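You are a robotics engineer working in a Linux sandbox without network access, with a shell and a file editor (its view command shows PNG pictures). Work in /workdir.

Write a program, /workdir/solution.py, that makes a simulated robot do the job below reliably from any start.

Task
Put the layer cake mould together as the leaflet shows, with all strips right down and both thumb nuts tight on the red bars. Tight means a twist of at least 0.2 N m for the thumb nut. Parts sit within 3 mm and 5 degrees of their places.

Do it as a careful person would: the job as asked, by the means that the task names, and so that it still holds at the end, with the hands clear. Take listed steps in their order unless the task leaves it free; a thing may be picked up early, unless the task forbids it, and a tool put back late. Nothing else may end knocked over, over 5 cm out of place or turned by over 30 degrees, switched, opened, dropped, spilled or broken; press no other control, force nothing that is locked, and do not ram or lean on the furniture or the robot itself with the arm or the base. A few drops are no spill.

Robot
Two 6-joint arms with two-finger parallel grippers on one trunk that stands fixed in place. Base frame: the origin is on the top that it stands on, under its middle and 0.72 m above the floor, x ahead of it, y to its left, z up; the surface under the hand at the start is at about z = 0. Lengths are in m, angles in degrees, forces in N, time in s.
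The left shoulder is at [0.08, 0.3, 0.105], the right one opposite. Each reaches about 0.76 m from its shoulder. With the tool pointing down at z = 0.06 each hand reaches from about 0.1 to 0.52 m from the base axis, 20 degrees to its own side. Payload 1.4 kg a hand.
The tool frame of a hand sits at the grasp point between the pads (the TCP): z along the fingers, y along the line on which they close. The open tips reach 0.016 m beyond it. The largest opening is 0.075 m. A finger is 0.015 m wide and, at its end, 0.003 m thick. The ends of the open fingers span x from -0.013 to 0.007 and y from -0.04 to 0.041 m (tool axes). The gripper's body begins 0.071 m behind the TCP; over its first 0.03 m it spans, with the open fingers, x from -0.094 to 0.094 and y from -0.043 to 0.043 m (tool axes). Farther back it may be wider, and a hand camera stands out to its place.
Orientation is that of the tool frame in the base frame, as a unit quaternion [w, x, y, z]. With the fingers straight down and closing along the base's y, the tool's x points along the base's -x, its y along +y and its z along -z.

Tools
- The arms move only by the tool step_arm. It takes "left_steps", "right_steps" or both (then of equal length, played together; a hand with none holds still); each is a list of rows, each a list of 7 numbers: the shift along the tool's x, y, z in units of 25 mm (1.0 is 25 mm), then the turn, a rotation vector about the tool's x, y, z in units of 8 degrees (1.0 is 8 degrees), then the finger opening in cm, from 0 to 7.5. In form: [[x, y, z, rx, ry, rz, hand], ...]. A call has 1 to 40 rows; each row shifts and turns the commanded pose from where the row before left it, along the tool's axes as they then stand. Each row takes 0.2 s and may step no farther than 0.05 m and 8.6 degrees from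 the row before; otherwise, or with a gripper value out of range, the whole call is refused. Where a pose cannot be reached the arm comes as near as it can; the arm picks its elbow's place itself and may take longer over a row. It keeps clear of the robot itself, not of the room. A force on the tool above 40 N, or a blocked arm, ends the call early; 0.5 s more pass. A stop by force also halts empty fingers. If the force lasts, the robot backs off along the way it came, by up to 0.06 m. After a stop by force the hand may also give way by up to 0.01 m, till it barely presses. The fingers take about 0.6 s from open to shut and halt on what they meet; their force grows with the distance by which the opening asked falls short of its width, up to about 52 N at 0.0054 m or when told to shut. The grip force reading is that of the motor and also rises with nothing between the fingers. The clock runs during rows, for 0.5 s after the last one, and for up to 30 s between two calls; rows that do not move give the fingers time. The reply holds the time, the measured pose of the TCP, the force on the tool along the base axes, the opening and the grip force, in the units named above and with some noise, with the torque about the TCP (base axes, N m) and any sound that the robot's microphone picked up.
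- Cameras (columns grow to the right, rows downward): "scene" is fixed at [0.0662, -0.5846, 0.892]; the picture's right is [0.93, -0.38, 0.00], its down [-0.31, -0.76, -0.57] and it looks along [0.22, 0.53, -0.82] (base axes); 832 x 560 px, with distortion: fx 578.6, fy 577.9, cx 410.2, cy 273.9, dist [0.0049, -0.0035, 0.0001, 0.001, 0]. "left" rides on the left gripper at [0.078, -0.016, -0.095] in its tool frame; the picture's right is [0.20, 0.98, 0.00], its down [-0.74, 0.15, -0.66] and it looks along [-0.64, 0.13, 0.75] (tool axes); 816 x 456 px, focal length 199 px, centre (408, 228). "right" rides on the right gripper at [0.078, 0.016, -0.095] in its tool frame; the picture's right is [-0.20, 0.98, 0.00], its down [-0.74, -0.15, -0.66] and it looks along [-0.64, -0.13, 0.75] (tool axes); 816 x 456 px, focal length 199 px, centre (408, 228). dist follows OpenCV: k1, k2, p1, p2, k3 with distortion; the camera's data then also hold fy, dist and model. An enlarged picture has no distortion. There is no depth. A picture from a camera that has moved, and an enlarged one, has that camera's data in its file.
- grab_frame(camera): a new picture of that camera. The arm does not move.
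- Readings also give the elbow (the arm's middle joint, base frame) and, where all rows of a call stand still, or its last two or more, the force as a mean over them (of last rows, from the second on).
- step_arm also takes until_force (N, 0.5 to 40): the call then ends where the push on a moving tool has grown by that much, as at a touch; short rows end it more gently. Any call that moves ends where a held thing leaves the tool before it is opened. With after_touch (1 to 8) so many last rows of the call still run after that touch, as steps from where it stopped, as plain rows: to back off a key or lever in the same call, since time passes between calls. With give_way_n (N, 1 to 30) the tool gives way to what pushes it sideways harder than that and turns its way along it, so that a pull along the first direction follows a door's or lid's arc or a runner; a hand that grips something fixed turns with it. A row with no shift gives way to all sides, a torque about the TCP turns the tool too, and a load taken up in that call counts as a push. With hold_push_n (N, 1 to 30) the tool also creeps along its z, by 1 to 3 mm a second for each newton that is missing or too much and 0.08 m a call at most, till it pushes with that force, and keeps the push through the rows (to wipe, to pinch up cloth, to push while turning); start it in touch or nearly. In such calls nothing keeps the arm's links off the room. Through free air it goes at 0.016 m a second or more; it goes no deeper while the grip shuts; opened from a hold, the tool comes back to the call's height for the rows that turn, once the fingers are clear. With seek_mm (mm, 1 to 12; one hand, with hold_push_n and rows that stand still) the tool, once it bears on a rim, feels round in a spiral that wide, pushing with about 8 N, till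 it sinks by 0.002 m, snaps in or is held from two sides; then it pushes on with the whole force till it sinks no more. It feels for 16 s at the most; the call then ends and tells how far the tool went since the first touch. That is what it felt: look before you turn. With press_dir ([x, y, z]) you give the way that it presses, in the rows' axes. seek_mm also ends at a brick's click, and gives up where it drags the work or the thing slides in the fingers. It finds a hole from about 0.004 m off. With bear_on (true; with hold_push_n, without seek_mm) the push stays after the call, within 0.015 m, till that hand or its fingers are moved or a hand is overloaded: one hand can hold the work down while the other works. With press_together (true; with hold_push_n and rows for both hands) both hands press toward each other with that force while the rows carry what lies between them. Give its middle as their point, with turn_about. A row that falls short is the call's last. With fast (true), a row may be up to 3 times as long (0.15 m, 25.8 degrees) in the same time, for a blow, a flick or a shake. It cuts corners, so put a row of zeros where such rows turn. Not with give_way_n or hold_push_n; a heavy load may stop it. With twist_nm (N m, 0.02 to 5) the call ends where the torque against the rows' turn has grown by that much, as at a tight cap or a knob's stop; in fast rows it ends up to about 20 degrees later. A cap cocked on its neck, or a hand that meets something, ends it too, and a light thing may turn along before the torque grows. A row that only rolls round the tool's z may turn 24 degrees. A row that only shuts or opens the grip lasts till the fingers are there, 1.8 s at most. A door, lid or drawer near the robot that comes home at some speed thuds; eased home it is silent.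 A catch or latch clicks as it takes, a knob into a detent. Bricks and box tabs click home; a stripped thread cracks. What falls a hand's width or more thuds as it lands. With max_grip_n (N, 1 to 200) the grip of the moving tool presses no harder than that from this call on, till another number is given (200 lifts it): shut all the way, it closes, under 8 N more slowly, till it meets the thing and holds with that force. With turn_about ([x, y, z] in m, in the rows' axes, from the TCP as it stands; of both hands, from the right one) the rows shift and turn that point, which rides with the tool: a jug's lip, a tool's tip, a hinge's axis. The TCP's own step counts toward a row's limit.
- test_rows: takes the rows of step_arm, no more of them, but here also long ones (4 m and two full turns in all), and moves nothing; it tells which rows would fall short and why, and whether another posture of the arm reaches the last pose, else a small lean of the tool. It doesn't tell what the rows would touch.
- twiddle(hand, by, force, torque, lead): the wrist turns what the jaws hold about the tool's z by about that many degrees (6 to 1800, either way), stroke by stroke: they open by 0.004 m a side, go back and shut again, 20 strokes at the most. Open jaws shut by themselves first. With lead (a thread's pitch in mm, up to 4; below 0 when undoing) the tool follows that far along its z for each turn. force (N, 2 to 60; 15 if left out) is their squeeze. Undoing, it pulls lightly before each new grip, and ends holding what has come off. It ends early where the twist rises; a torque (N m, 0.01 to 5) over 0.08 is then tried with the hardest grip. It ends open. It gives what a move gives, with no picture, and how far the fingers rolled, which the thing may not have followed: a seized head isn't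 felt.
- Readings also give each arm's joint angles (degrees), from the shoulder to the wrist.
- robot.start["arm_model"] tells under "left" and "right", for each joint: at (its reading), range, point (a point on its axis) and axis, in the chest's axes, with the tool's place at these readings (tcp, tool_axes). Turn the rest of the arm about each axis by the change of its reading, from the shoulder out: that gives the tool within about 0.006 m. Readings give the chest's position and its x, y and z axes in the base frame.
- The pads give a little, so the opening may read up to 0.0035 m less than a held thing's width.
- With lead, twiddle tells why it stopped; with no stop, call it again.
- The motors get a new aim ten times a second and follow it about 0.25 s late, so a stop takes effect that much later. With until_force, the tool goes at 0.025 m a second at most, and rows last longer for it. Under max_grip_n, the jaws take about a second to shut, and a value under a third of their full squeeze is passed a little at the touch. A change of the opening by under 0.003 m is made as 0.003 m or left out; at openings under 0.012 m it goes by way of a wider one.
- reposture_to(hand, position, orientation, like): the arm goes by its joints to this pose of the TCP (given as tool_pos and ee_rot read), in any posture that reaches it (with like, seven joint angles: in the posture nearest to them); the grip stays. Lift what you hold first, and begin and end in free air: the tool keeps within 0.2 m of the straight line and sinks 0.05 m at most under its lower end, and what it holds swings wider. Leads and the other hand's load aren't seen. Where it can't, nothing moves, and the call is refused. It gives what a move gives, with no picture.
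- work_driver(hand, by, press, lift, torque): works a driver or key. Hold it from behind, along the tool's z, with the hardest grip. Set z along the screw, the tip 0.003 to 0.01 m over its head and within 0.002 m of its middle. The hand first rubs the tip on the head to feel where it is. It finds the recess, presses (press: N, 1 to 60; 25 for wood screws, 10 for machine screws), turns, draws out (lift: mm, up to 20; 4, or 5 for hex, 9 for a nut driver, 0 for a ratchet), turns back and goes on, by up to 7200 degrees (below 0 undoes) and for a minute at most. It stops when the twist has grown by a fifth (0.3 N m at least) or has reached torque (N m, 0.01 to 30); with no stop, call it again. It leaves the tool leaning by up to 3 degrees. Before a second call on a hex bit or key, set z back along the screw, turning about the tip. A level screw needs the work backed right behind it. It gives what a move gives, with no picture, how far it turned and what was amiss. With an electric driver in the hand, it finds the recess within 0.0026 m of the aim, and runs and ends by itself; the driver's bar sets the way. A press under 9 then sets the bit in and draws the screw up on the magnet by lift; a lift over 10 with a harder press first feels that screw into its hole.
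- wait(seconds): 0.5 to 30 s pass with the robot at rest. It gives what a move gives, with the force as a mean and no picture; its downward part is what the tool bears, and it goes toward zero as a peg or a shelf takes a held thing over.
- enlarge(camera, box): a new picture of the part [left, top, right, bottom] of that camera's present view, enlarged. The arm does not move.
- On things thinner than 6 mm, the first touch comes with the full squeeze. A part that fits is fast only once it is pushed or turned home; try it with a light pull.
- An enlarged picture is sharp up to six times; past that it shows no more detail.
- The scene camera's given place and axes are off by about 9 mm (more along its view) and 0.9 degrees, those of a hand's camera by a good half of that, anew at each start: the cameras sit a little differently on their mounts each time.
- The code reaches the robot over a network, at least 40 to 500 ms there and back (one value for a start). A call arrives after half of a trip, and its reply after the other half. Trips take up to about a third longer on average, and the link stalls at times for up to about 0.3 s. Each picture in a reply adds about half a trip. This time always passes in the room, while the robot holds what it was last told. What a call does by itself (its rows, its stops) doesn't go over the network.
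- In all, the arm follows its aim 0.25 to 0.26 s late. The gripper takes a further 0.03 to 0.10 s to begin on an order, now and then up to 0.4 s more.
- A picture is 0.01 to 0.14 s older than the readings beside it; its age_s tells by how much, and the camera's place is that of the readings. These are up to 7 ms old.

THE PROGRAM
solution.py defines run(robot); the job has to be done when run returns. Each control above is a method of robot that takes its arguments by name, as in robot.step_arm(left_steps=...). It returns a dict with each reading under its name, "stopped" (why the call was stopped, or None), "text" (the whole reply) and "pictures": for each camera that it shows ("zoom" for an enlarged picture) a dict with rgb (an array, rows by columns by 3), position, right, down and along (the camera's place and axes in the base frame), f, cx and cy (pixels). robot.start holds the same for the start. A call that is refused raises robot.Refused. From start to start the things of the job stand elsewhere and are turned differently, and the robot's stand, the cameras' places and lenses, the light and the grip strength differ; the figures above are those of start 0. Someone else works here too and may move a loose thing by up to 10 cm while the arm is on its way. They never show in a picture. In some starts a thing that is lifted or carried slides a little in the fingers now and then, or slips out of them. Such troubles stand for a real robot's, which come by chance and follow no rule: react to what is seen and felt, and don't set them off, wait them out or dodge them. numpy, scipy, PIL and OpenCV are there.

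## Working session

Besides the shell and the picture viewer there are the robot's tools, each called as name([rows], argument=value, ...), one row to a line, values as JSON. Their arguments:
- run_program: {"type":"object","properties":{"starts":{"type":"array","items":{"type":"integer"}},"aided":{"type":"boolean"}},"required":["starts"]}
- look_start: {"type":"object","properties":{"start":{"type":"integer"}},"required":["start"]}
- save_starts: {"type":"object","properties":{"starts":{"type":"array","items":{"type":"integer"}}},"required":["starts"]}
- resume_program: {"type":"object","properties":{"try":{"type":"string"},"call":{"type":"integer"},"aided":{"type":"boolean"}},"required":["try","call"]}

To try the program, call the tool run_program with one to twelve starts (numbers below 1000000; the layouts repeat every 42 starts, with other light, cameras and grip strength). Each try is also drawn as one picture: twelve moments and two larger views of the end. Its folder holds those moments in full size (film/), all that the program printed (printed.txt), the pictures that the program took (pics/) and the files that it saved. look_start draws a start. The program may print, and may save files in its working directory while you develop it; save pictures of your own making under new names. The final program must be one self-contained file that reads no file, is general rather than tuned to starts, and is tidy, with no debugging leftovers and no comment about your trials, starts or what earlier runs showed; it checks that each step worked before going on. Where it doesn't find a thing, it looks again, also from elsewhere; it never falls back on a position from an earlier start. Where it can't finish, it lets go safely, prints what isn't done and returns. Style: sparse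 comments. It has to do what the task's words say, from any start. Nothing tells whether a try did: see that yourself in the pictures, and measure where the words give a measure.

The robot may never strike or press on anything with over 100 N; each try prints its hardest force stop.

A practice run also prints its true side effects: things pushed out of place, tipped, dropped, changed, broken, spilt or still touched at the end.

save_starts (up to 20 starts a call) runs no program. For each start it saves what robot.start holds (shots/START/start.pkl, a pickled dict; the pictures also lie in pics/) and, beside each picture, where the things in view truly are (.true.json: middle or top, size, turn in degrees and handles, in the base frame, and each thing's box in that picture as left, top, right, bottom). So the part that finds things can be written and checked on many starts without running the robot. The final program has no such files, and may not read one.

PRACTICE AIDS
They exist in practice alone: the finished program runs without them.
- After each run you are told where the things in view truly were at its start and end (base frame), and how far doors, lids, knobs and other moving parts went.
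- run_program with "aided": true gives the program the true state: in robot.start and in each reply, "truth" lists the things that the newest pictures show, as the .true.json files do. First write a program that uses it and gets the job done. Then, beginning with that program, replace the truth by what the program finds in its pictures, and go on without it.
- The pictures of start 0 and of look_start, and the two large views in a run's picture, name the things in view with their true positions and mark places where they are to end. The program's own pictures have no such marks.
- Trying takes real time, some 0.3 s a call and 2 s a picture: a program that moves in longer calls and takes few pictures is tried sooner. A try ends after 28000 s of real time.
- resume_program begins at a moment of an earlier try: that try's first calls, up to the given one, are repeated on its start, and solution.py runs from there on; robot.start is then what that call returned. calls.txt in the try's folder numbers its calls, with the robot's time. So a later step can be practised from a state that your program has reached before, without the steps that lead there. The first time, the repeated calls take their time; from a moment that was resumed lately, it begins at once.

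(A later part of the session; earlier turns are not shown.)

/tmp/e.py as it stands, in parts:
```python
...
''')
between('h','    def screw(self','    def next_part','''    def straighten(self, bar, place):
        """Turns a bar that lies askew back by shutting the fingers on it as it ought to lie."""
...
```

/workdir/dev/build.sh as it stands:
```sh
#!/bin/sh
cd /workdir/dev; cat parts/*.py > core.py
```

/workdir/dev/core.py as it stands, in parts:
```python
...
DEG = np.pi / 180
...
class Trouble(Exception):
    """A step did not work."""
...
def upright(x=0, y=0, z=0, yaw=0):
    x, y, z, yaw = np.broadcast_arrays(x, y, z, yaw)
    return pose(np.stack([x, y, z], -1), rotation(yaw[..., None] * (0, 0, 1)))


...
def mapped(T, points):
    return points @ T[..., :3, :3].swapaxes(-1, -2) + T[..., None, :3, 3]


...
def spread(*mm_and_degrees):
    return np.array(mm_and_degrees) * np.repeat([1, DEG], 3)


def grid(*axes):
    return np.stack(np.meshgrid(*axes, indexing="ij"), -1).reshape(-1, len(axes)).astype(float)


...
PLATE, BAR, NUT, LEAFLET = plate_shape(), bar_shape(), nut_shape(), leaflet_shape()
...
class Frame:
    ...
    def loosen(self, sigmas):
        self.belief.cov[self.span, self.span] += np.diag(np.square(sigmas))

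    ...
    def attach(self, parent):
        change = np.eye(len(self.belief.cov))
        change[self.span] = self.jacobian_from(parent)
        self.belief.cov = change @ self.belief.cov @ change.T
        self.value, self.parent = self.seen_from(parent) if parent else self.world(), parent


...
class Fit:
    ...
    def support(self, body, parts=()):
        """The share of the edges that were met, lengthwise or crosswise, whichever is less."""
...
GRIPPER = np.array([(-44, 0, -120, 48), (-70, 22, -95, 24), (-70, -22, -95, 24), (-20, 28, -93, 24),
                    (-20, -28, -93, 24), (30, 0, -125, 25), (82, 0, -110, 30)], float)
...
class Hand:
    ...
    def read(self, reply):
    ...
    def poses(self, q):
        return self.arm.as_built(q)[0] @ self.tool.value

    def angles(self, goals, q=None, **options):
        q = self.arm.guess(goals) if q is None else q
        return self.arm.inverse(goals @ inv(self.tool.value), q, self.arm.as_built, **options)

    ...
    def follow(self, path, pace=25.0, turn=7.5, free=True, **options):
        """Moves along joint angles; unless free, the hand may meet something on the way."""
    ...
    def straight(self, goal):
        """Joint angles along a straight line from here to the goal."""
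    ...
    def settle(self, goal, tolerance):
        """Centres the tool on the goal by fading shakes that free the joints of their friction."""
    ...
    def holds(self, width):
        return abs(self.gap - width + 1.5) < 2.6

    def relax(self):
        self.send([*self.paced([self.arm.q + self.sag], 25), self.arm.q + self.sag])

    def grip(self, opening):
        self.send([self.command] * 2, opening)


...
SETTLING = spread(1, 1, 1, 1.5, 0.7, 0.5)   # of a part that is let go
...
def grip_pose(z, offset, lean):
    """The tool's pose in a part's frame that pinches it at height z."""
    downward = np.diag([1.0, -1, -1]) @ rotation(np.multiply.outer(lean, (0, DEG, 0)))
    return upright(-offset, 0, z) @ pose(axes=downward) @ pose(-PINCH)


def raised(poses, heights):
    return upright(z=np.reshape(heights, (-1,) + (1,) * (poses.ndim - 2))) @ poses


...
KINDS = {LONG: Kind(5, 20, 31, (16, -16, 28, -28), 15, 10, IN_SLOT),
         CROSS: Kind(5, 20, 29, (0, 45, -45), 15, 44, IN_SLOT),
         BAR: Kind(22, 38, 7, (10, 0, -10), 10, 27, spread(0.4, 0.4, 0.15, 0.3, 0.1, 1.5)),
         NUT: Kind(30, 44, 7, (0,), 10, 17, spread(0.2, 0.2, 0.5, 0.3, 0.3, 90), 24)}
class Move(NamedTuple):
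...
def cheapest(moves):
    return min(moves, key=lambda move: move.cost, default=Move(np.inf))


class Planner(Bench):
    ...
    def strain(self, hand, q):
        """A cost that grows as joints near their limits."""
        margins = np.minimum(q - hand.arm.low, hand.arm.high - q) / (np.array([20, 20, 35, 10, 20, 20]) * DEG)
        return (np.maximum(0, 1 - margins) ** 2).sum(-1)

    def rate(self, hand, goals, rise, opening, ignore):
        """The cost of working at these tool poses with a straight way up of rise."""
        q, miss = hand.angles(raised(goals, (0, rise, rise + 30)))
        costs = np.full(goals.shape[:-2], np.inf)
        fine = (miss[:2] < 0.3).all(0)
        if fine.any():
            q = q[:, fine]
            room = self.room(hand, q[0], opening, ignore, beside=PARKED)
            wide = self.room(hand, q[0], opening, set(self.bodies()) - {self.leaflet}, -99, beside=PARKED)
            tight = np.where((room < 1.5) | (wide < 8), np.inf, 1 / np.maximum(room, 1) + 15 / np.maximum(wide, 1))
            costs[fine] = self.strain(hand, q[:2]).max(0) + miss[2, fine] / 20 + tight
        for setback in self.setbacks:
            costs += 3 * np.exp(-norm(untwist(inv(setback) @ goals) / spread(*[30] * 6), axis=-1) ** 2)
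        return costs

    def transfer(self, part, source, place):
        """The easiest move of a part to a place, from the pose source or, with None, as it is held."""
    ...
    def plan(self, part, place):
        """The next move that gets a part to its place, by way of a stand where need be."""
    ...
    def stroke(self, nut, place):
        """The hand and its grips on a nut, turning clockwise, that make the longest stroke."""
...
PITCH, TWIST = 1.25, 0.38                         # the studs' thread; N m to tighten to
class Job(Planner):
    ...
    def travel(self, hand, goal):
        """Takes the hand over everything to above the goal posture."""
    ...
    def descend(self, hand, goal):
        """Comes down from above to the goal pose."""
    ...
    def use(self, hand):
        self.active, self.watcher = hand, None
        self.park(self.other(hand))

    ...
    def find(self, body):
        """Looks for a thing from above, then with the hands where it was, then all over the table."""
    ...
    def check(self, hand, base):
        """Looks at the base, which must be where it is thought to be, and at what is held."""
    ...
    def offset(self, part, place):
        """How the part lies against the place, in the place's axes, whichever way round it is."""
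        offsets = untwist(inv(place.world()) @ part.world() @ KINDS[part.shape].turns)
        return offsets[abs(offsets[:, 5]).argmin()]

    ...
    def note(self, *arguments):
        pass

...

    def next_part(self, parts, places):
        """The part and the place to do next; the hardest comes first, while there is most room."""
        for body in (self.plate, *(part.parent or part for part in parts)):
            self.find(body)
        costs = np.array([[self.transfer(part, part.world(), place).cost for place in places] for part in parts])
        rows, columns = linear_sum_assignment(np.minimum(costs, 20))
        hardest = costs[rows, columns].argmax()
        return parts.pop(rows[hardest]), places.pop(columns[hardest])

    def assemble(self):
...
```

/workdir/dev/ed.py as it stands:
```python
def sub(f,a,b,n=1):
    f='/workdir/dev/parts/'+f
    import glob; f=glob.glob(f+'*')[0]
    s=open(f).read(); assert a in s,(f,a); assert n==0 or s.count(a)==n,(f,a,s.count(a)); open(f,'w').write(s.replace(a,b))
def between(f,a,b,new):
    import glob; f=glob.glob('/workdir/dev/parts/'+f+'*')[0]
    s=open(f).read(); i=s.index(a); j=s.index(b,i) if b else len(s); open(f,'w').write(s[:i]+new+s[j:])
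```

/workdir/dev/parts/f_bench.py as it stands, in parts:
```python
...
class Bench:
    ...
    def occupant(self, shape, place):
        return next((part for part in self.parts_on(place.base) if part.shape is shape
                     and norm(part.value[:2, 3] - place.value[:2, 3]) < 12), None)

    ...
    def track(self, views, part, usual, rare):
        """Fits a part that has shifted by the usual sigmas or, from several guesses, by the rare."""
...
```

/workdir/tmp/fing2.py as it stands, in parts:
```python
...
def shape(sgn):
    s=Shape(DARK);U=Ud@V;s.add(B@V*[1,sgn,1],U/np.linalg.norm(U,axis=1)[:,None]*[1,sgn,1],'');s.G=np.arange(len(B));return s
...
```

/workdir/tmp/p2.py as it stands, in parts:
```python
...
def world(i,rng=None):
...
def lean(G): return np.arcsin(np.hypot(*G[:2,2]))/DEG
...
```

```bash
cd /workdir/dev; python - <<'E'
s=open('/tmp/e.py').read()
s=s[:s.index("between('h','    def screw(self'")]
s+='''
between('h','    def pick(self','        part.attach(hand.tool)',\'\'\'    def pinch(self, hand, part, origin, grip):
        """Shuts the fingers on a part, with the tool at the pose grip from origin."""
        kind, base = KINDS[part.shape], part.parent or part
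        above = raised(grip, part.shape.height - kind.z + 8)[0]
        self.use(hand)
        self.travel(hand, hand.angles(origin.world() @ above)[0])
        hand.opening = kind.opening
        self.check(hand, base)
        self.descend(hand, origin.world() @ above)
        fit, _ = self.check(hand, base)
        if fit.support(part) < 0.4:
            raise Trouble(f"the {part.shape.name} is not where it was")
        hand.settle(origin.world() @ above, 3)
        if not hand.reach(origin.world() @ grip):
            raise Trouble(f"the fingers don't get down to the {part.shape.name}")
        hand.grip(0)
        if not hand.holds(kind.width):
            hand.grip(kind.opening)
            raise Trouble(f"the fingers missed the {part.shape.name}")

    def pick(self, hand, part, grip):
        self.pinch(hand, part, part, grip)
\'\'\')
sub('h',"hand.follow(hand.straight(raised(hand.tool.world(), kind.rise)[0]), 6)","hand.rise(KINDS[part.shape].rise)")
sub('h',"hand.follow(hand.straight(raised(hand.tool.world(), part.shape.height - kind.z + 8)[0]), 6)","hand.rise(part.shape.height - kind.z + 8)")
sub('e',"    def reach(self, goal):",\'\'\'    def rise(self, height):
        self.follow(self.straight(raised(self.tool.world(), height)[0]), 6)

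    def reach(self, goal):\'\'\')
between('g','def raised(','class Kind','')
sub('a','def twist(x):',\'\'\'def raised(poses, heights):
    return upright(z=np.reshape(heights, (-1,) + (1,) * (poses.ndim - 2))) @ poses


def twist(x):\'\'\')
between('h','    def screw(self','    def next_part',\'\'\'    def askew(self, bar):
        return abs(self.offset(bar, self.done[bar])[5]) > 3 * DEG

    def straighten(self, bar):
        """Turns a bar back by shutting the fingers on it as it ought to lie."""
        kind, place = KINDS[BAR], self.done[bar]
        grips = np.concatenate(kind.turns[:, None] @ grip_pose(kind.z, *grid((-45, 45), range(-30, 31, 10)).T))
        move = cheapest(Move(cost, hand, grip) for hand in self.hands for grip, cost in
                        zip(grips, self.rate(hand, place.world() @ grips, 20, kind.opening, [bar, self.plate])))
        if move.cost == np.inf:
            raise Trouble("no hand can straighten the clamp bar")
        self.pinch(move.hand, bar, place, move.grip)
        move.hand.grip(kind.opening)
        move.hand.rise(17)
        if not self.track(self.check(move.hand, self.plate)[1], bar, SWIVEL * 3, SWIVEL * 3):
            raise Trouble("the clamp bar can't be made out")

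    def screw(self, nut, place):
        """Turns a nut down stroke by stroke until the twist twice stops the hand."""
        self.find(self.plate)
        bar = self.occupant(BAR, place)
        if self.askew(bar):
            self.straighten(bar)
        hand, grips = self.stroke(nut, place)
        feed = np.linspace(0, PITCH * (len(grips) - 1) / 36, len(grips))

        def path(lift=0):
            height = np.clip(self.offset(nut, place)[2], 0, 8)
            return hand.angles(upright(z=np.maximum(height - feed, 0) + lift) @ place.world() @ grips)[0]

        self.use(hand)
        hand.opening = KINDS[NUT].opening
        self.travel(hand, path()[len(grips) // 2])
        self.check(hand, self.plate)
        self.descend(hand, hand.poses(path(5)[len(grips) // 2]))
        stops = 0
        for _ in range(int(10 / feed[-1]) + 4):
            back = path(5)
            hand.follow([*back[norm(back - hand.arm.q, axis=1).argmin()::-1], path()[0]], turn=15)
            nut.loosen(spread(0.1, 0.1, 1, 0.2, 0.2, 0))
            bar.loosen(SWIVEL)
            self.check(hand, self.plate)
            self.note("stroke", hand, nut, place)
            self.note("bar", hand, bar, self.done[bar])
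            if self.askew(bar) and self.offset(nut, place)[2] > 1:
                raise Trouble("the clamp bar has turned")
            forth = path()
            hand.settle(hand.poses(forth[0]), 2.5)
            hand.grip(0)
            gripped = hand.holds(KINDS[NUT].width)
            stopped = gripped and hand.follow(forth, turn=3 if stops else 7.5, free=False, twist_nm=TWIST)
            if stopped:
                hand.relax()
            hand.grip(KINDS[NUT].opening)
            stops = stops + 1 if stopped and "torque" in stopped else 0
            if stops > 1 and self.offset(nut, place)[2] < 1.5:
                return hand.rise(12)
        raise Trouble("a thumb nut does not get tight")

\'\'\')
sub('h',"PITCH, TWIST = ","SWIVEL = spread(0, 0, 0, 0, 0, 1.5)               # of a bar on its stud\\nPITCH, TWIST = ")
sub('h',"            part.loosen(SETTLING)\\n        points","            part.loosen(SETTLING + SWIVEL * (part.shape is BAR))\\n        points")
'''
open('/tmp/e.py','w').write(s)
E
PYTHONPATH=/workdir/dev python /tmp/e.py; ./build.sh; python -c "import core"; cd ../tmp; (timeout 560 python p2.py 'range(0,42,2)' > pa.txt &  timeout 560 python p2.py 'range(1,42,2)' > pb.txt; wait); cat pa.txt pb.txt | sort -n | cut -c1-170
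```

```text
 0 || 1.0l10 0.8l0 0.7l5 0.6l0|| 2.4r0 0.9r5 0.7r5|| 1.0r5 0.6r0|| 1.9l15(r 25 0) 0.9l0(l 24 0) 25
 1 || 1.9r20 1.6r15 1.5l15 1.0l5|| 0.8r5 0.6r5 0.6r5|| 0.8r5 0.7r0|| 4.8l35(r 26 5) 1.5r10(r 24 0) 23
 2 || 0.7l0 0.5l0 0.5l0 0.5l0|| 1.1r15 1.0r5 0.8r10|| 2.6r20 0.8r5|| 1.2l10(l 23 0) 0.6l0(l 24 0) 19
 3 || 0.7l0 0.6l0 0.5l0 0.5l0|| 2.0l20 1.1r5 0.8r5|| 1.6r15 0.8r0|| 1.0l0(l 24 0) 0.8l0(l 24 0) 19
 4 || 0.8l5 0.6l0 0.5l0 0.5l0|| 0.7r5 0.6r5 0.6r5|| 1.0r5 0.7r5|| 2.0l15(r 24 0) 0.8l5(r 25 0) 19
 5 || 0.8l5 0.6l0 0.6l0 0.5l0|| 1.2r5 1.1l10 0.9r10|| 3.9r25 1.4r15|| 0.9l5(l 14 15) 0.6l0(l 24 0) 19
 6 || 2.2r20 1.5l15 1.0l10 0.8l5|| 0.6r5 0.6r5 0.6r5|| 0.7r0 0.6r0|| 2.5l15(r 24 0) 1.3r0(r 24 0) 21
 7 || 1.1r5 0.8r5 0.8r5 0.8r5|| 0.6r5 0.6r5 0.6r5|| 0.8r5 0.6r0|| 2.7r20(r 23 5) 1.5r10(r 25 0) 22
 8 || 0.7l5 0.6l0 0.6l5 0.6l0|| 1.6r5 0.9r5 0.7r5|| 0.9r0 0.9r5|| 2.3l15(l 25 0) 0.9r5(r 24 0) 22
 9 || 3.8l25 1.5l10 1.1l10 0.6l5|| 1.4r15 0.7r5 0.7r5|| 1.6r15 0.6r0|| 4.0l25(r 24 0) 1.7l15(l 16 10) 22
10 || 0.6l0 0.5l0 0.5l0 0.5l0|| 1.6l15 0.9l5 0.9l5|| 2.0r20 1.7l15|| 1.1l5(l 25 0) 0.7l0(l 24 0) 21
11 || 0.6l0 0.5l0 0.5l0 0.5l0|| 1.1l5 0.9l10 0.8l5|| 2.8l25 1.4r15|| 0.6l0(l 25 0) 0.6l0(l 24 0) 27
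12 || 1.0l10 0.8l5 0.8l5 0.8l5|| 4.2r30 2.4r25 1.5r15|| 6.0r35 1.4r15|| 3.1l25(l 13 30) 0.6l0(l 24 0) 28
13 || 1.8r15 1.2l10 0.8l5 0.6l5|| 1.1r5 0.7r5 0.6r5|| 1.0r5 0.6r0|| 1.7r10(r 24 0) 1.0l5(r 25 0) 21
14 || 2.8r25 2.2l20 1.5l15 1.1l10|| 1.5r15 0.8r5 0.8r10|| 2.6r20 0.7r0|| 2.2r20(r 15 30) 2.0l15(r 25 5) 20
15 || 0.9l5 0.8l0 0.6l5 0.5l0|| 3.6l30 1.2r15 0.6r5|| 4.4r25 0.6r0|| 1.2l10(l 18 10) 0.9l5(l 24 0) 20
16 || 0.8l5 0.6l0 0.6l0 0.5l0|| 1.1l10 0.9l10 0.8l5|| 4.0l30 3.5r25|| 0.7l0(l 24 0) 0.6l0(l 26 5) 18
17 || 0.9l5 0.6l5 0.6l0 0.5l0|| 2.9l25 0.8r5 0.8r10|| 2.4r20 0.7r0|| 1.8l15(r 24 0) 0.5l0(l 24 0) 19
18 || 2.3r20 0.8l5 0.6l0 0.5l0|| 0.7r5 0.6r5 0.6r5|| 0.9r0 0.6r0|| 2.0r15(r 27 5) 1.0l10(r 24 0) 19
19 || 2.6l20 2.5r20 1.4l10 0.9l5|| 0.9r10 0.6r5 0.6r5|| 1.3r10 0.6r0|| 4.1l30(r 24 0) 1.8l15(r 16 15) 21
20 || 1.5l15 0.9l5 0.6l5 0.6l0|| 3.3l20 1.0r5 0.8r10|| 2.7r25 0.6r0|| 3.3l20(l 15 30) 0.9l5(l 24 0) 19
21 || 2.6l20 1.6l15 1.3l10 1.2l10|| 1.3r15 1.0r5 0.9r10|| 2.3r20 0.8r0|| 4.0l30(r 15 25) 0.9l5(r 24 0) 20
22 || 1.1l10 0.9l5 0.8l5 0.8l5|| 0.7r5 0.6r5 0.6r5|| 1.8r5 0.7r0|| 1.5l5(l 24 0) 0.7r0(r 26 5) 21
23 || 0.5l0 0.5l0 0.5l0 0.5l0|| 1.5l15 1.0l10 0.9l10|| 2.9r25 2.6l25|| 0.8l0(l 24 0) 0.6l0(l 25 0) 22
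24 || 1.2l10 1.2l5 1.0l5 0.9l5|| 1.1r0 0.8r5 0.7r5|| 1.0r5 0.9r0|| 1.2l5(r 24 0) 1.2r5(r 26 0) 20
25 || 2.9l15 1.3l5 0.7l5 0.6l0|| 3.4l20 2.9l25 1.2r15|| 4.8l35 0.9r5|| 2.3l20(l 14 25) 0.6l5(l 24 0) 21
26 || 0.5l0 0.5l0 0.5l0 0.5l0|| 1.2l5 0.7l5 0.6l5|| 3.7l30 0.6l0|| 0.9l0(l 25 5) 0.6l0(l 24 0) 24
27 || 0.6l0 0.5l5 0.5l0 0.5l0|| 1.3l15 1.3l15 1.1r15|| 3.2l25 1.2r10|| 2.3l20(l 24 5) 0.8l0(l 24 0) 23
28 || 1.7l10 1.1l10 1.0l5 1.0l5|| 0.7r5 0.6r5 0.6r5|| 1.1r0 0.7r5|| 3.3r25(r 24 0) 0.6l0(l 24 0) 23
29 || 3.0r25 2.5l20 1.4l10 0.9l5|| 0.7r10 0.7r5 0.6r5|| 1.3r10 0.6r0|| 5.0r30(r 21 5) 3.2r5(r 24 0) 27
30 || 0.9l0 0.8l5 0.6l0 0.5l0|| 1.9l20 1.0r5 0.7r5|| 1.6r0 0.8r5|| 1.0l5(l 8 0) 0.6l0(l 24 0) 32
31 || 0.7l0 0.6l5 0.5l0 0.5l0|| 2.3l20 1.3r10 1.2r15|| 2.6r25 0.8r5|| 2.4l15(l 17 15) 0.6l0(l 24 0) 26
32 || 1.1l10 1.1l5 0.9l5 0.8l5|| 1.8l15 1.7r20 1.0l10|| 2.8r25 1.7r15|| 2.8l25(r 16 30) 0.6l0(l 24 0) 22
33 || 2.0r15 1.4r10 0.8l5 0.5l0|| 0.6r5 0.6r5 0.6r5|| 0.9r5 0.6r0|| 2.4r20(r 23 5) 1.7l15(r 25 0) 21
34 || 0.7l0 0.6l5 0.5l0 0.5l0|| 1.3r15 0.9r5 0.9r10|| 2.0r20 0.8r5|| 1.8l10(l 24 5) 0.6l0(l 24 0) 28
35 || 2.2l20 1.0l5 0.6l5 0.5l0|| *** 0.9r5 0.6r5|| 1.1r10 0.6r0|| 3.4l25(r 24 5) 1.0l10(r 25 0) 21
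36 || 0.8l5 0.7l5 0.6l5 0.6l5|| 2.6l0 1.1l10 0.6l5|| 3.7r30 1.8l10|| 3.5l30(l 15 25) 3.2l30(l 24 0) 19
37 || 0.9l5 0.6l0 0.5l0 0.5l0|| 1.1r5 0.8r5 0.7r10|| 1.2r10 0.9r0|| 1.5l5(l 24 0) 0.7l0(r 17 5) 20
38 || 2.6l20 0.7l0 0.6l0 0.5l0|| 2.5l25 1.8r20 1.1r10|| 3.9l30 0.7r5|| 1.0l10(l 23 5) 0.7l5(l 24 0) 20
39 || 0.8l5 0.8l0 0.6l0 0.5l0|| 3.4l30 1.5r15 0.9r10|| 3.5r25 0.7r5|| 1.7l10(l 18 10) 0.6l0(l 24 0) 24
40 || 1.3r10 1.2l10 1.1r10 1.0r5|| 0.9r5 0.6r5 0.6r5|| 1.0r5 0.6r0|| 1.4r10(r 24 0) 1.0r5(r 25 0) 21
41 || 0.6l0 0.5l0 0.5l0 0.5l0|| 1.0r5 0.8r10 0.8r10|| 2.4r20 0.8r5|| 1.5l5(l 24 0) 0.7l0(l 25 0) 18
```

```bash
cd /workdir/tmp; cat > s2.py <<'E'
from p2 import *
np.set_printoptions(precision=1,suppress=True,linewidth=200)
for i in (35,25,36):
    B=world(i);print(i,B.loose[2].value[:3,3],np.arctan2(B.loose[2].value[1,0],B.loose[2].value[0,0])/DEG)
    k=KINDS[CROSS]
    for p in B.crosses:
        print(' strip',p.world()[:3,3])
        for h in B.hands:
            goals=p.world()@k.turns[:,None]@k.grips
            q,miss=h.angles(raised(goals,(0,15)));fine=(miss<.3).all(0)
            if not fine.any(): print('  ',h.side,'none');continue
            near=(norm(mapped(goals,GRIPPER[:,:3])[...,:2]-h.arm.stand[:2,3],axis=-1)-GRIPPER[:,3]).min(-1)
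            room=B.room(h,q[0],20,[p],beside=PARKED)
            idx=np.argwhere(fine&(room>1.5));o=sorted(idx.tolist(),key=lambda ij:-near[tuple(ij)])[:5]
            print('  ',h.side,len(idx),[('%.0f'%near[a,b],'%.0f'%k.grips[b,0,3],'%.0f'%lean(k.grips[b]),'%.1f'%B.strain(h,q[0,a,b])) for a,b in o])
E
python s2.py
```

```text
35 [ 205. -338.    0.] -73.0
 strip [ 166.7 -349.7    9. ]
   left none
   right 63 [('124', '-52', '35', '0.2'), ('113', '-51', '30', '0.0'), ('103', '-50', '25', '0.0'), ('94', '-49', '20', '0.0'), ('90', '-7', '35', '0.0')]
 strip [ 205. -338.    9.]
   left none
   right 67 [('150', '-52', '35', '0.2'), ('141', '-51', '30', '0.0'), ('133', '-50', '25', '0.0'), ('125', '-49', '20', '0.0'), ('121', '-7', '35', '0.0')]
 strip [ 243.3 -326.3    9. ]
   left none
   right 70 [('180', '-52', '35', '0.2'), ('172', '-51', '30', '0.0'), ('165', '-50', '25', '0.0'), ('159', '-49', '20', '0.0'), ('156', '-7', '35', '0.0')]
25 [ 181. -219.    0.] -92.0
 strip [ 141.  -217.6    9. ]
   left 8 [('364', '7', '30', '0.0'), ('359', '8', '35', '0.0'), ('350', '48', '10', '0.6'), ('341', '49', '15', '0.2'), ('334', '50', '20', '0.0')]
   right 59 [('124', '-52', '35', '0.3'), ('113', '-51', '30', '0.1'), ('103', '-50', '25', '0.0'), ('93', '-49', '20', '0.0'), ('88', '-7', '35', '0.1')]
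 strip [ 181. -219.    9.]
   left 9 [('414', '-37', '35', '0.2'), ('382', '6', '25', '0.3'), ('376', '7', '30', '0.0'), ('371', '8', '35', '0.0'), ('354', '49', '15', '0.3')]
   right 65 [('148', '-52', '35', '0.3'), ('139', '-51', '30', '0.1'), ('130', '-50', '25', '0.0'), ('121', '-49', '20', '0.0'), ('117', '-7', '35', '0.0')]
 strip [ 221.  -220.4    9. ]
   left 9 [('428', '-37', '35', '0.5'), ('397', '6', '25', '0.6'), ('391', '7', '30', '0.1'), ('387', '8', '35', '0.0'), ('370', '49', '15', '0.7')]
   right 68 [('177', '-52', '35', '0.3'), ('169', '-51', '30', '0.1'), ('161', '-50', '25', '0.0'), ('154', '-49', '20', '0.0'), ('151', '-7', '35', '0.0')]
36 [176.  12.   0.] -140.0
 strip [150.3  42.6   9. ]
   left 54 [('228', '-2', '10', '0.0'), ('227', '40', '25', '0.0'), ('226', '-1', '5', '0.0'), ('226', '-40', '20', '0.0'), ('226', '41', '20', '0.0')]
   right 16 [('303', '-46', '5', '0.3'), ('295', '-44', '0', '0.0'), ('287', '-43', '5', '0.0'), ('279', '-42', '10', '0.0'), ('277', '-2', '10', '0.1')]
 strip [176.  12.   9.]
   left 67 [('273', '-46', '5', '0.0'), ('271', '-4', '20', '0.0'), ('271', '-44', '0', '0.0'), ('269', '-3', '15', '0.0'), ('269', '-43', '5', '0.0')]
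   right 31 [('280', '-46', '5', '0.0'), ('271', '-44', '0', '0.0'), ('262', '-43', '5', '0.0'), ('254', '-42', '10', '0.0'), ('252', '-2', '10', '0.0')]
 strip [201.7 -18.6   9. ]
   left 72 [('318', '-48', '15', '0.0'), ('316', '-6', '30', '0.2'), ('315', '-47', '10', '0.0'), ('313', '-5', '25', '0.0'), ('312', '-46', '5', '0.0')]
   right 33 [('272', '-47', '10', '0.4'), ('261', '-46', '5', '0.0'), ('251', '-44', '0', '0.0'), ('242', '-3', '15', '0.3'), ('242', '-43', '5', '0.0')]
```

View /workdir/shots/35/pics/000_scene.png

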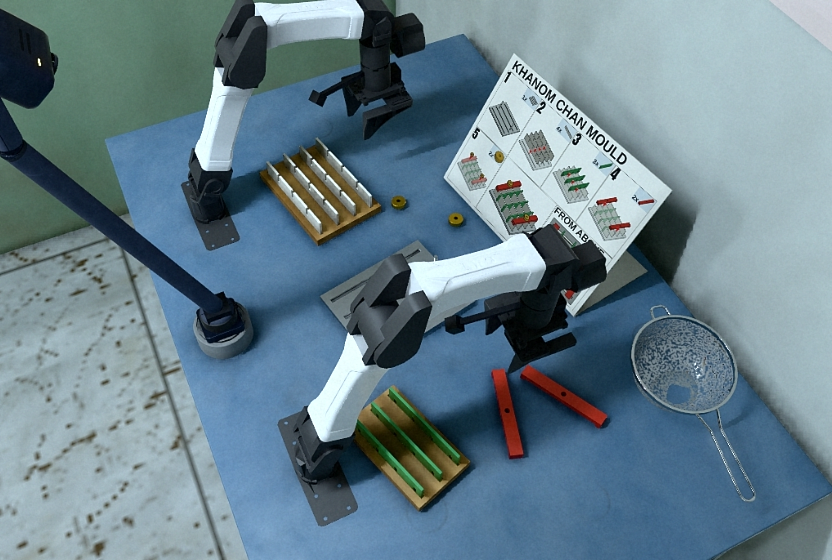

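```bash
cd /workdir/tmp; cat > s3.py <<'E'
from p2 import *
np.set_printoptions(precision=1,suppress=True,linewidth=220)
B=world(35);k=KINDS[CROSS];print(B.plate.value[:3,3])
for p,pl in zip(B.longs,B.places[LONG]): p.parent,p.value=pl
h=B.hands[1];p=B.crosses[0]
goals=p.world()@k.turns[:,None]@k.grips
print(B.rate(h,goals,15,20,[p]).reshape(6,15))
q,miss=h.angles(goals);print(B.room(h,q,20,[p],beside=PARKED).reshape(6,15))
near=(norm(mapped(goals,GRIPPER[:,:3])[...,:2]-h.arm.stand[:2,3],axis=-1)-GRIPPER[:,3]).min(-1);print(near.reshape(6,15))
for pl in B.places[CROSS]:
    print(pl.world()[:3,3]);print(B.rate(h,pl.world()@k.turns[:,None]@k.grips,44,20,[p]).min(0).reshape(3,15))
print(np.array([[B.transfer(p,p.world(),pl).cost for pl in B.places[CROSS]] for p in B.crosses]))
E
python s3.py
```

```text
[316. -67.   0.]
[[inf inf inf inf inf inf inf inf inf inf inf inf inf inf inf]
 [inf inf inf inf inf inf inf inf inf inf inf inf inf inf inf]
 [inf inf inf inf inf inf inf inf inf inf inf inf inf inf inf]
 [inf inf inf inf inf inf inf inf inf inf inf inf 1.4 1.2 1.4]
 [inf inf inf inf inf inf inf inf 1.6 1.  0.7 0.5 0.5 1.1 1.7]
 [inf inf inf inf inf inf inf inf inf inf inf inf inf inf inf]]
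[[ 6.   8.5 11.  12.4 13.  13.6 14.1 14.5 14.9 15.3 15.3 14.8 14.3 11.   7.9]
 [10.8 11.6 12.3 12.9 13.4 13.8 14.1 14.5 14.9 15.3 15.3 14.8 14.3 13.8 13.3]
 [ 0.   2.2  4.7  7.2  9.8 12.2 14.  14.5 15.  15.4 15.3 14.8  6.5  0.   0. ]
 [12.  12.5 12.8 13.1 13.4 13.8 14.1 14.5 14.9 15.3 15.3 14.8 14.3 11.   7.9]
 [12.  12.5 12.8 13.1 13.4 13.8 14.1 14.5 14.9 15.3 15.3 14.8 14.3 13.8 13.3]
 [12.  12.5 12.8 13.1 13.4 13.8 14.1 14.5 14.9 15.3 15.3 14.8  6.5  0.   0. ]]
[[ 82.2  73.6  65.7  58.5  52.4  47.6  44.1  42.1  41.5  40.4  39.5  39.8  37.6  36.1  35.5]
 [ 52.   47.   43.5  41.7  41.7  40.6  39.5  37.1  35.7  35.6  36.8  39.1  42.1  45.7  49.5]
 [120.3 110.4 100.8  91.6  82.9  74.8  67.4  60.9  55.4  50.9  47.4  44.9  43.2  41.6  40.3]
 [ 44.4  49.1  54.7  61.   63.5  60.7  58.6  57.6  57.8  59.5  62.7  67.6  73.8  81.2  89.6]
 [ 58.7  58.   57.5  57.6  58.3  60.   62.7  66.7  71.8  78.2  85.7  94.2 103.5 113.4 123.9]
 [ 36.5  35.5  35.8  37.5  40.5  44.7  49.9  55.7  62.1  61.3  58.6  57.5  58.2  60.6  64.8]]
[261.  -77.7  13. ]
[[0.3 0.3 0.3 0.2 0.2 0.3 0.3 0.4 inf inf inf inf inf inf inf]
 [0.3 0.3 0.3 0.2 0.2 0.3 0.3 0.4 inf inf inf inf inf inf inf]
 [0.3 0.3 0.3 0.2 0.2 0.3 0.3 0.4 inf inf inf inf inf inf inf]]
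[316. -67.  13.]
[[0.3 0.3 0.3 0.2 0.2 0.3 0.3 0.4 inf inf inf inf inf inf inf]
 [0.3 0.3 0.3 0.2 0.2 0.3 0.3 0.7 inf inf inf inf inf inf inf]
 [0.3 0.3 0.3 0.2 0.2 0.3 0.3 0.4 inf inf inf inf inf inf inf]]
[371.  -56.3  13. ]
[[0.3 0.3 0.3 0.2 0.2 0.3 0.4 1.1 inf inf inf inf inf inf inf]
 [0.3 0.3 0.3 0.2 0.2 0.3 0.9 0.8 inf inf inf inf inf inf inf]
 [0.3 0.3 0.3 0.2 0.2 0.3 0.3 0.6 inf inf inf inf inf inf inf]]
[[inf inf inf]
 [0.9 0.9 1. ]
 [0.6 0.6 0.7]]
```

```bash
cd /workdir/dev; cat > /tmp/e.py <<'E'
from ed import *
sub('g','''            body = mapped(goals[fine], GRIPPER[:, :3])[..., :2] - hand.arm.stand[:2, 3]
            wide = np.minimum(wide, (norm(body, axis=-1) - GRIPPER[:, 3]).min(-1) - 62)   # its own shoulder
''','')
sub('g','''        for setback in self.setbacks:''','''        shoulder = norm(mapped(goals, GRIPPER[:, :3])[..., :2] - hand.arm.stand[:2, 3], axis=-1) - GRIPPER[:, 3]
        costs += np.maximum(0, 75 - shoulder.min(-1)) / 2.5
        for setback in self.setbacks:''')
sub('h','''        hardest = costs[rows, columns].argmax()
        return parts.pop(rows[hardest]), places.pop(columns[hardest])
''','''        for row, column in sorted(zip(rows, columns), key=lambda pair: -costs[pair]):
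            with suppress(Trouble):
                self.plan(parts[row], places[column])
                return parts.pop(row), places.pop(column)
        raise Trouble(f"no hand can bring a {parts[0].shape.name} to its place")
''')
sub('h','''    def next_part(self, parts, places):
        """The part and the place to do next; the hardest comes first, while there is most room."""''','''    def next_part(self, parts, places):
        """The part and the place to do next: the hardest that can be done, while there is most room."""''')
E
PYTHONPATH=/workdir/dev python /tmp/e.py; ./build.sh; cd ../tmp; python p2.py '(35,25,9,21)'; grep -n "wrap(Job,'plan'" ../dev/harness.py
```

```text
35 || 2.1l20 0.9l5 0.6l5 0.5l0|| 5.2r0 0.7r5 0.6r5|| 1.1r10 0.6r0|| 3.4l25(r 24 5) 1.0l10(r 25 0) 27
25 || 2.1l15 1.0l5 0.6l5 0.5l0|| 3.4l20 2.7r25 1.1r15|| 4.8l35 0.9r5|| 2.3l20(l 14 25) 0.6l5(l 24 0) 23
 9 || 3.8l25 1.4l10 1.1l10 0.6l5|| 1.4r15 0.6r5 0.6r5|| 1.6r15 0.6r0|| 4.0l25(r 24 0) 1.7l15(l 16 10) 30
21 || 2.6l20 1.5l15 1.1l10 0.9l5|| 1.3r15 0.7r10 0.6r5|| 2.3r20 0.8r0|| 4.0l30(r 15 25) 0.9l5(r 24 0) 24
82:    wrap(Job,'plan',lambda j,r,p,*a,**k:log('plan',p.shape.name,'%.2f'%r.cost,r.hand.side,'lean %.0f'%(np.arcsin(np.hypot(*r.grip[:2,2]))/DEG),r.grip[:3,3],'to',r.place.base and r.place.base.shape.name,r.place.value[:3,3]))
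```

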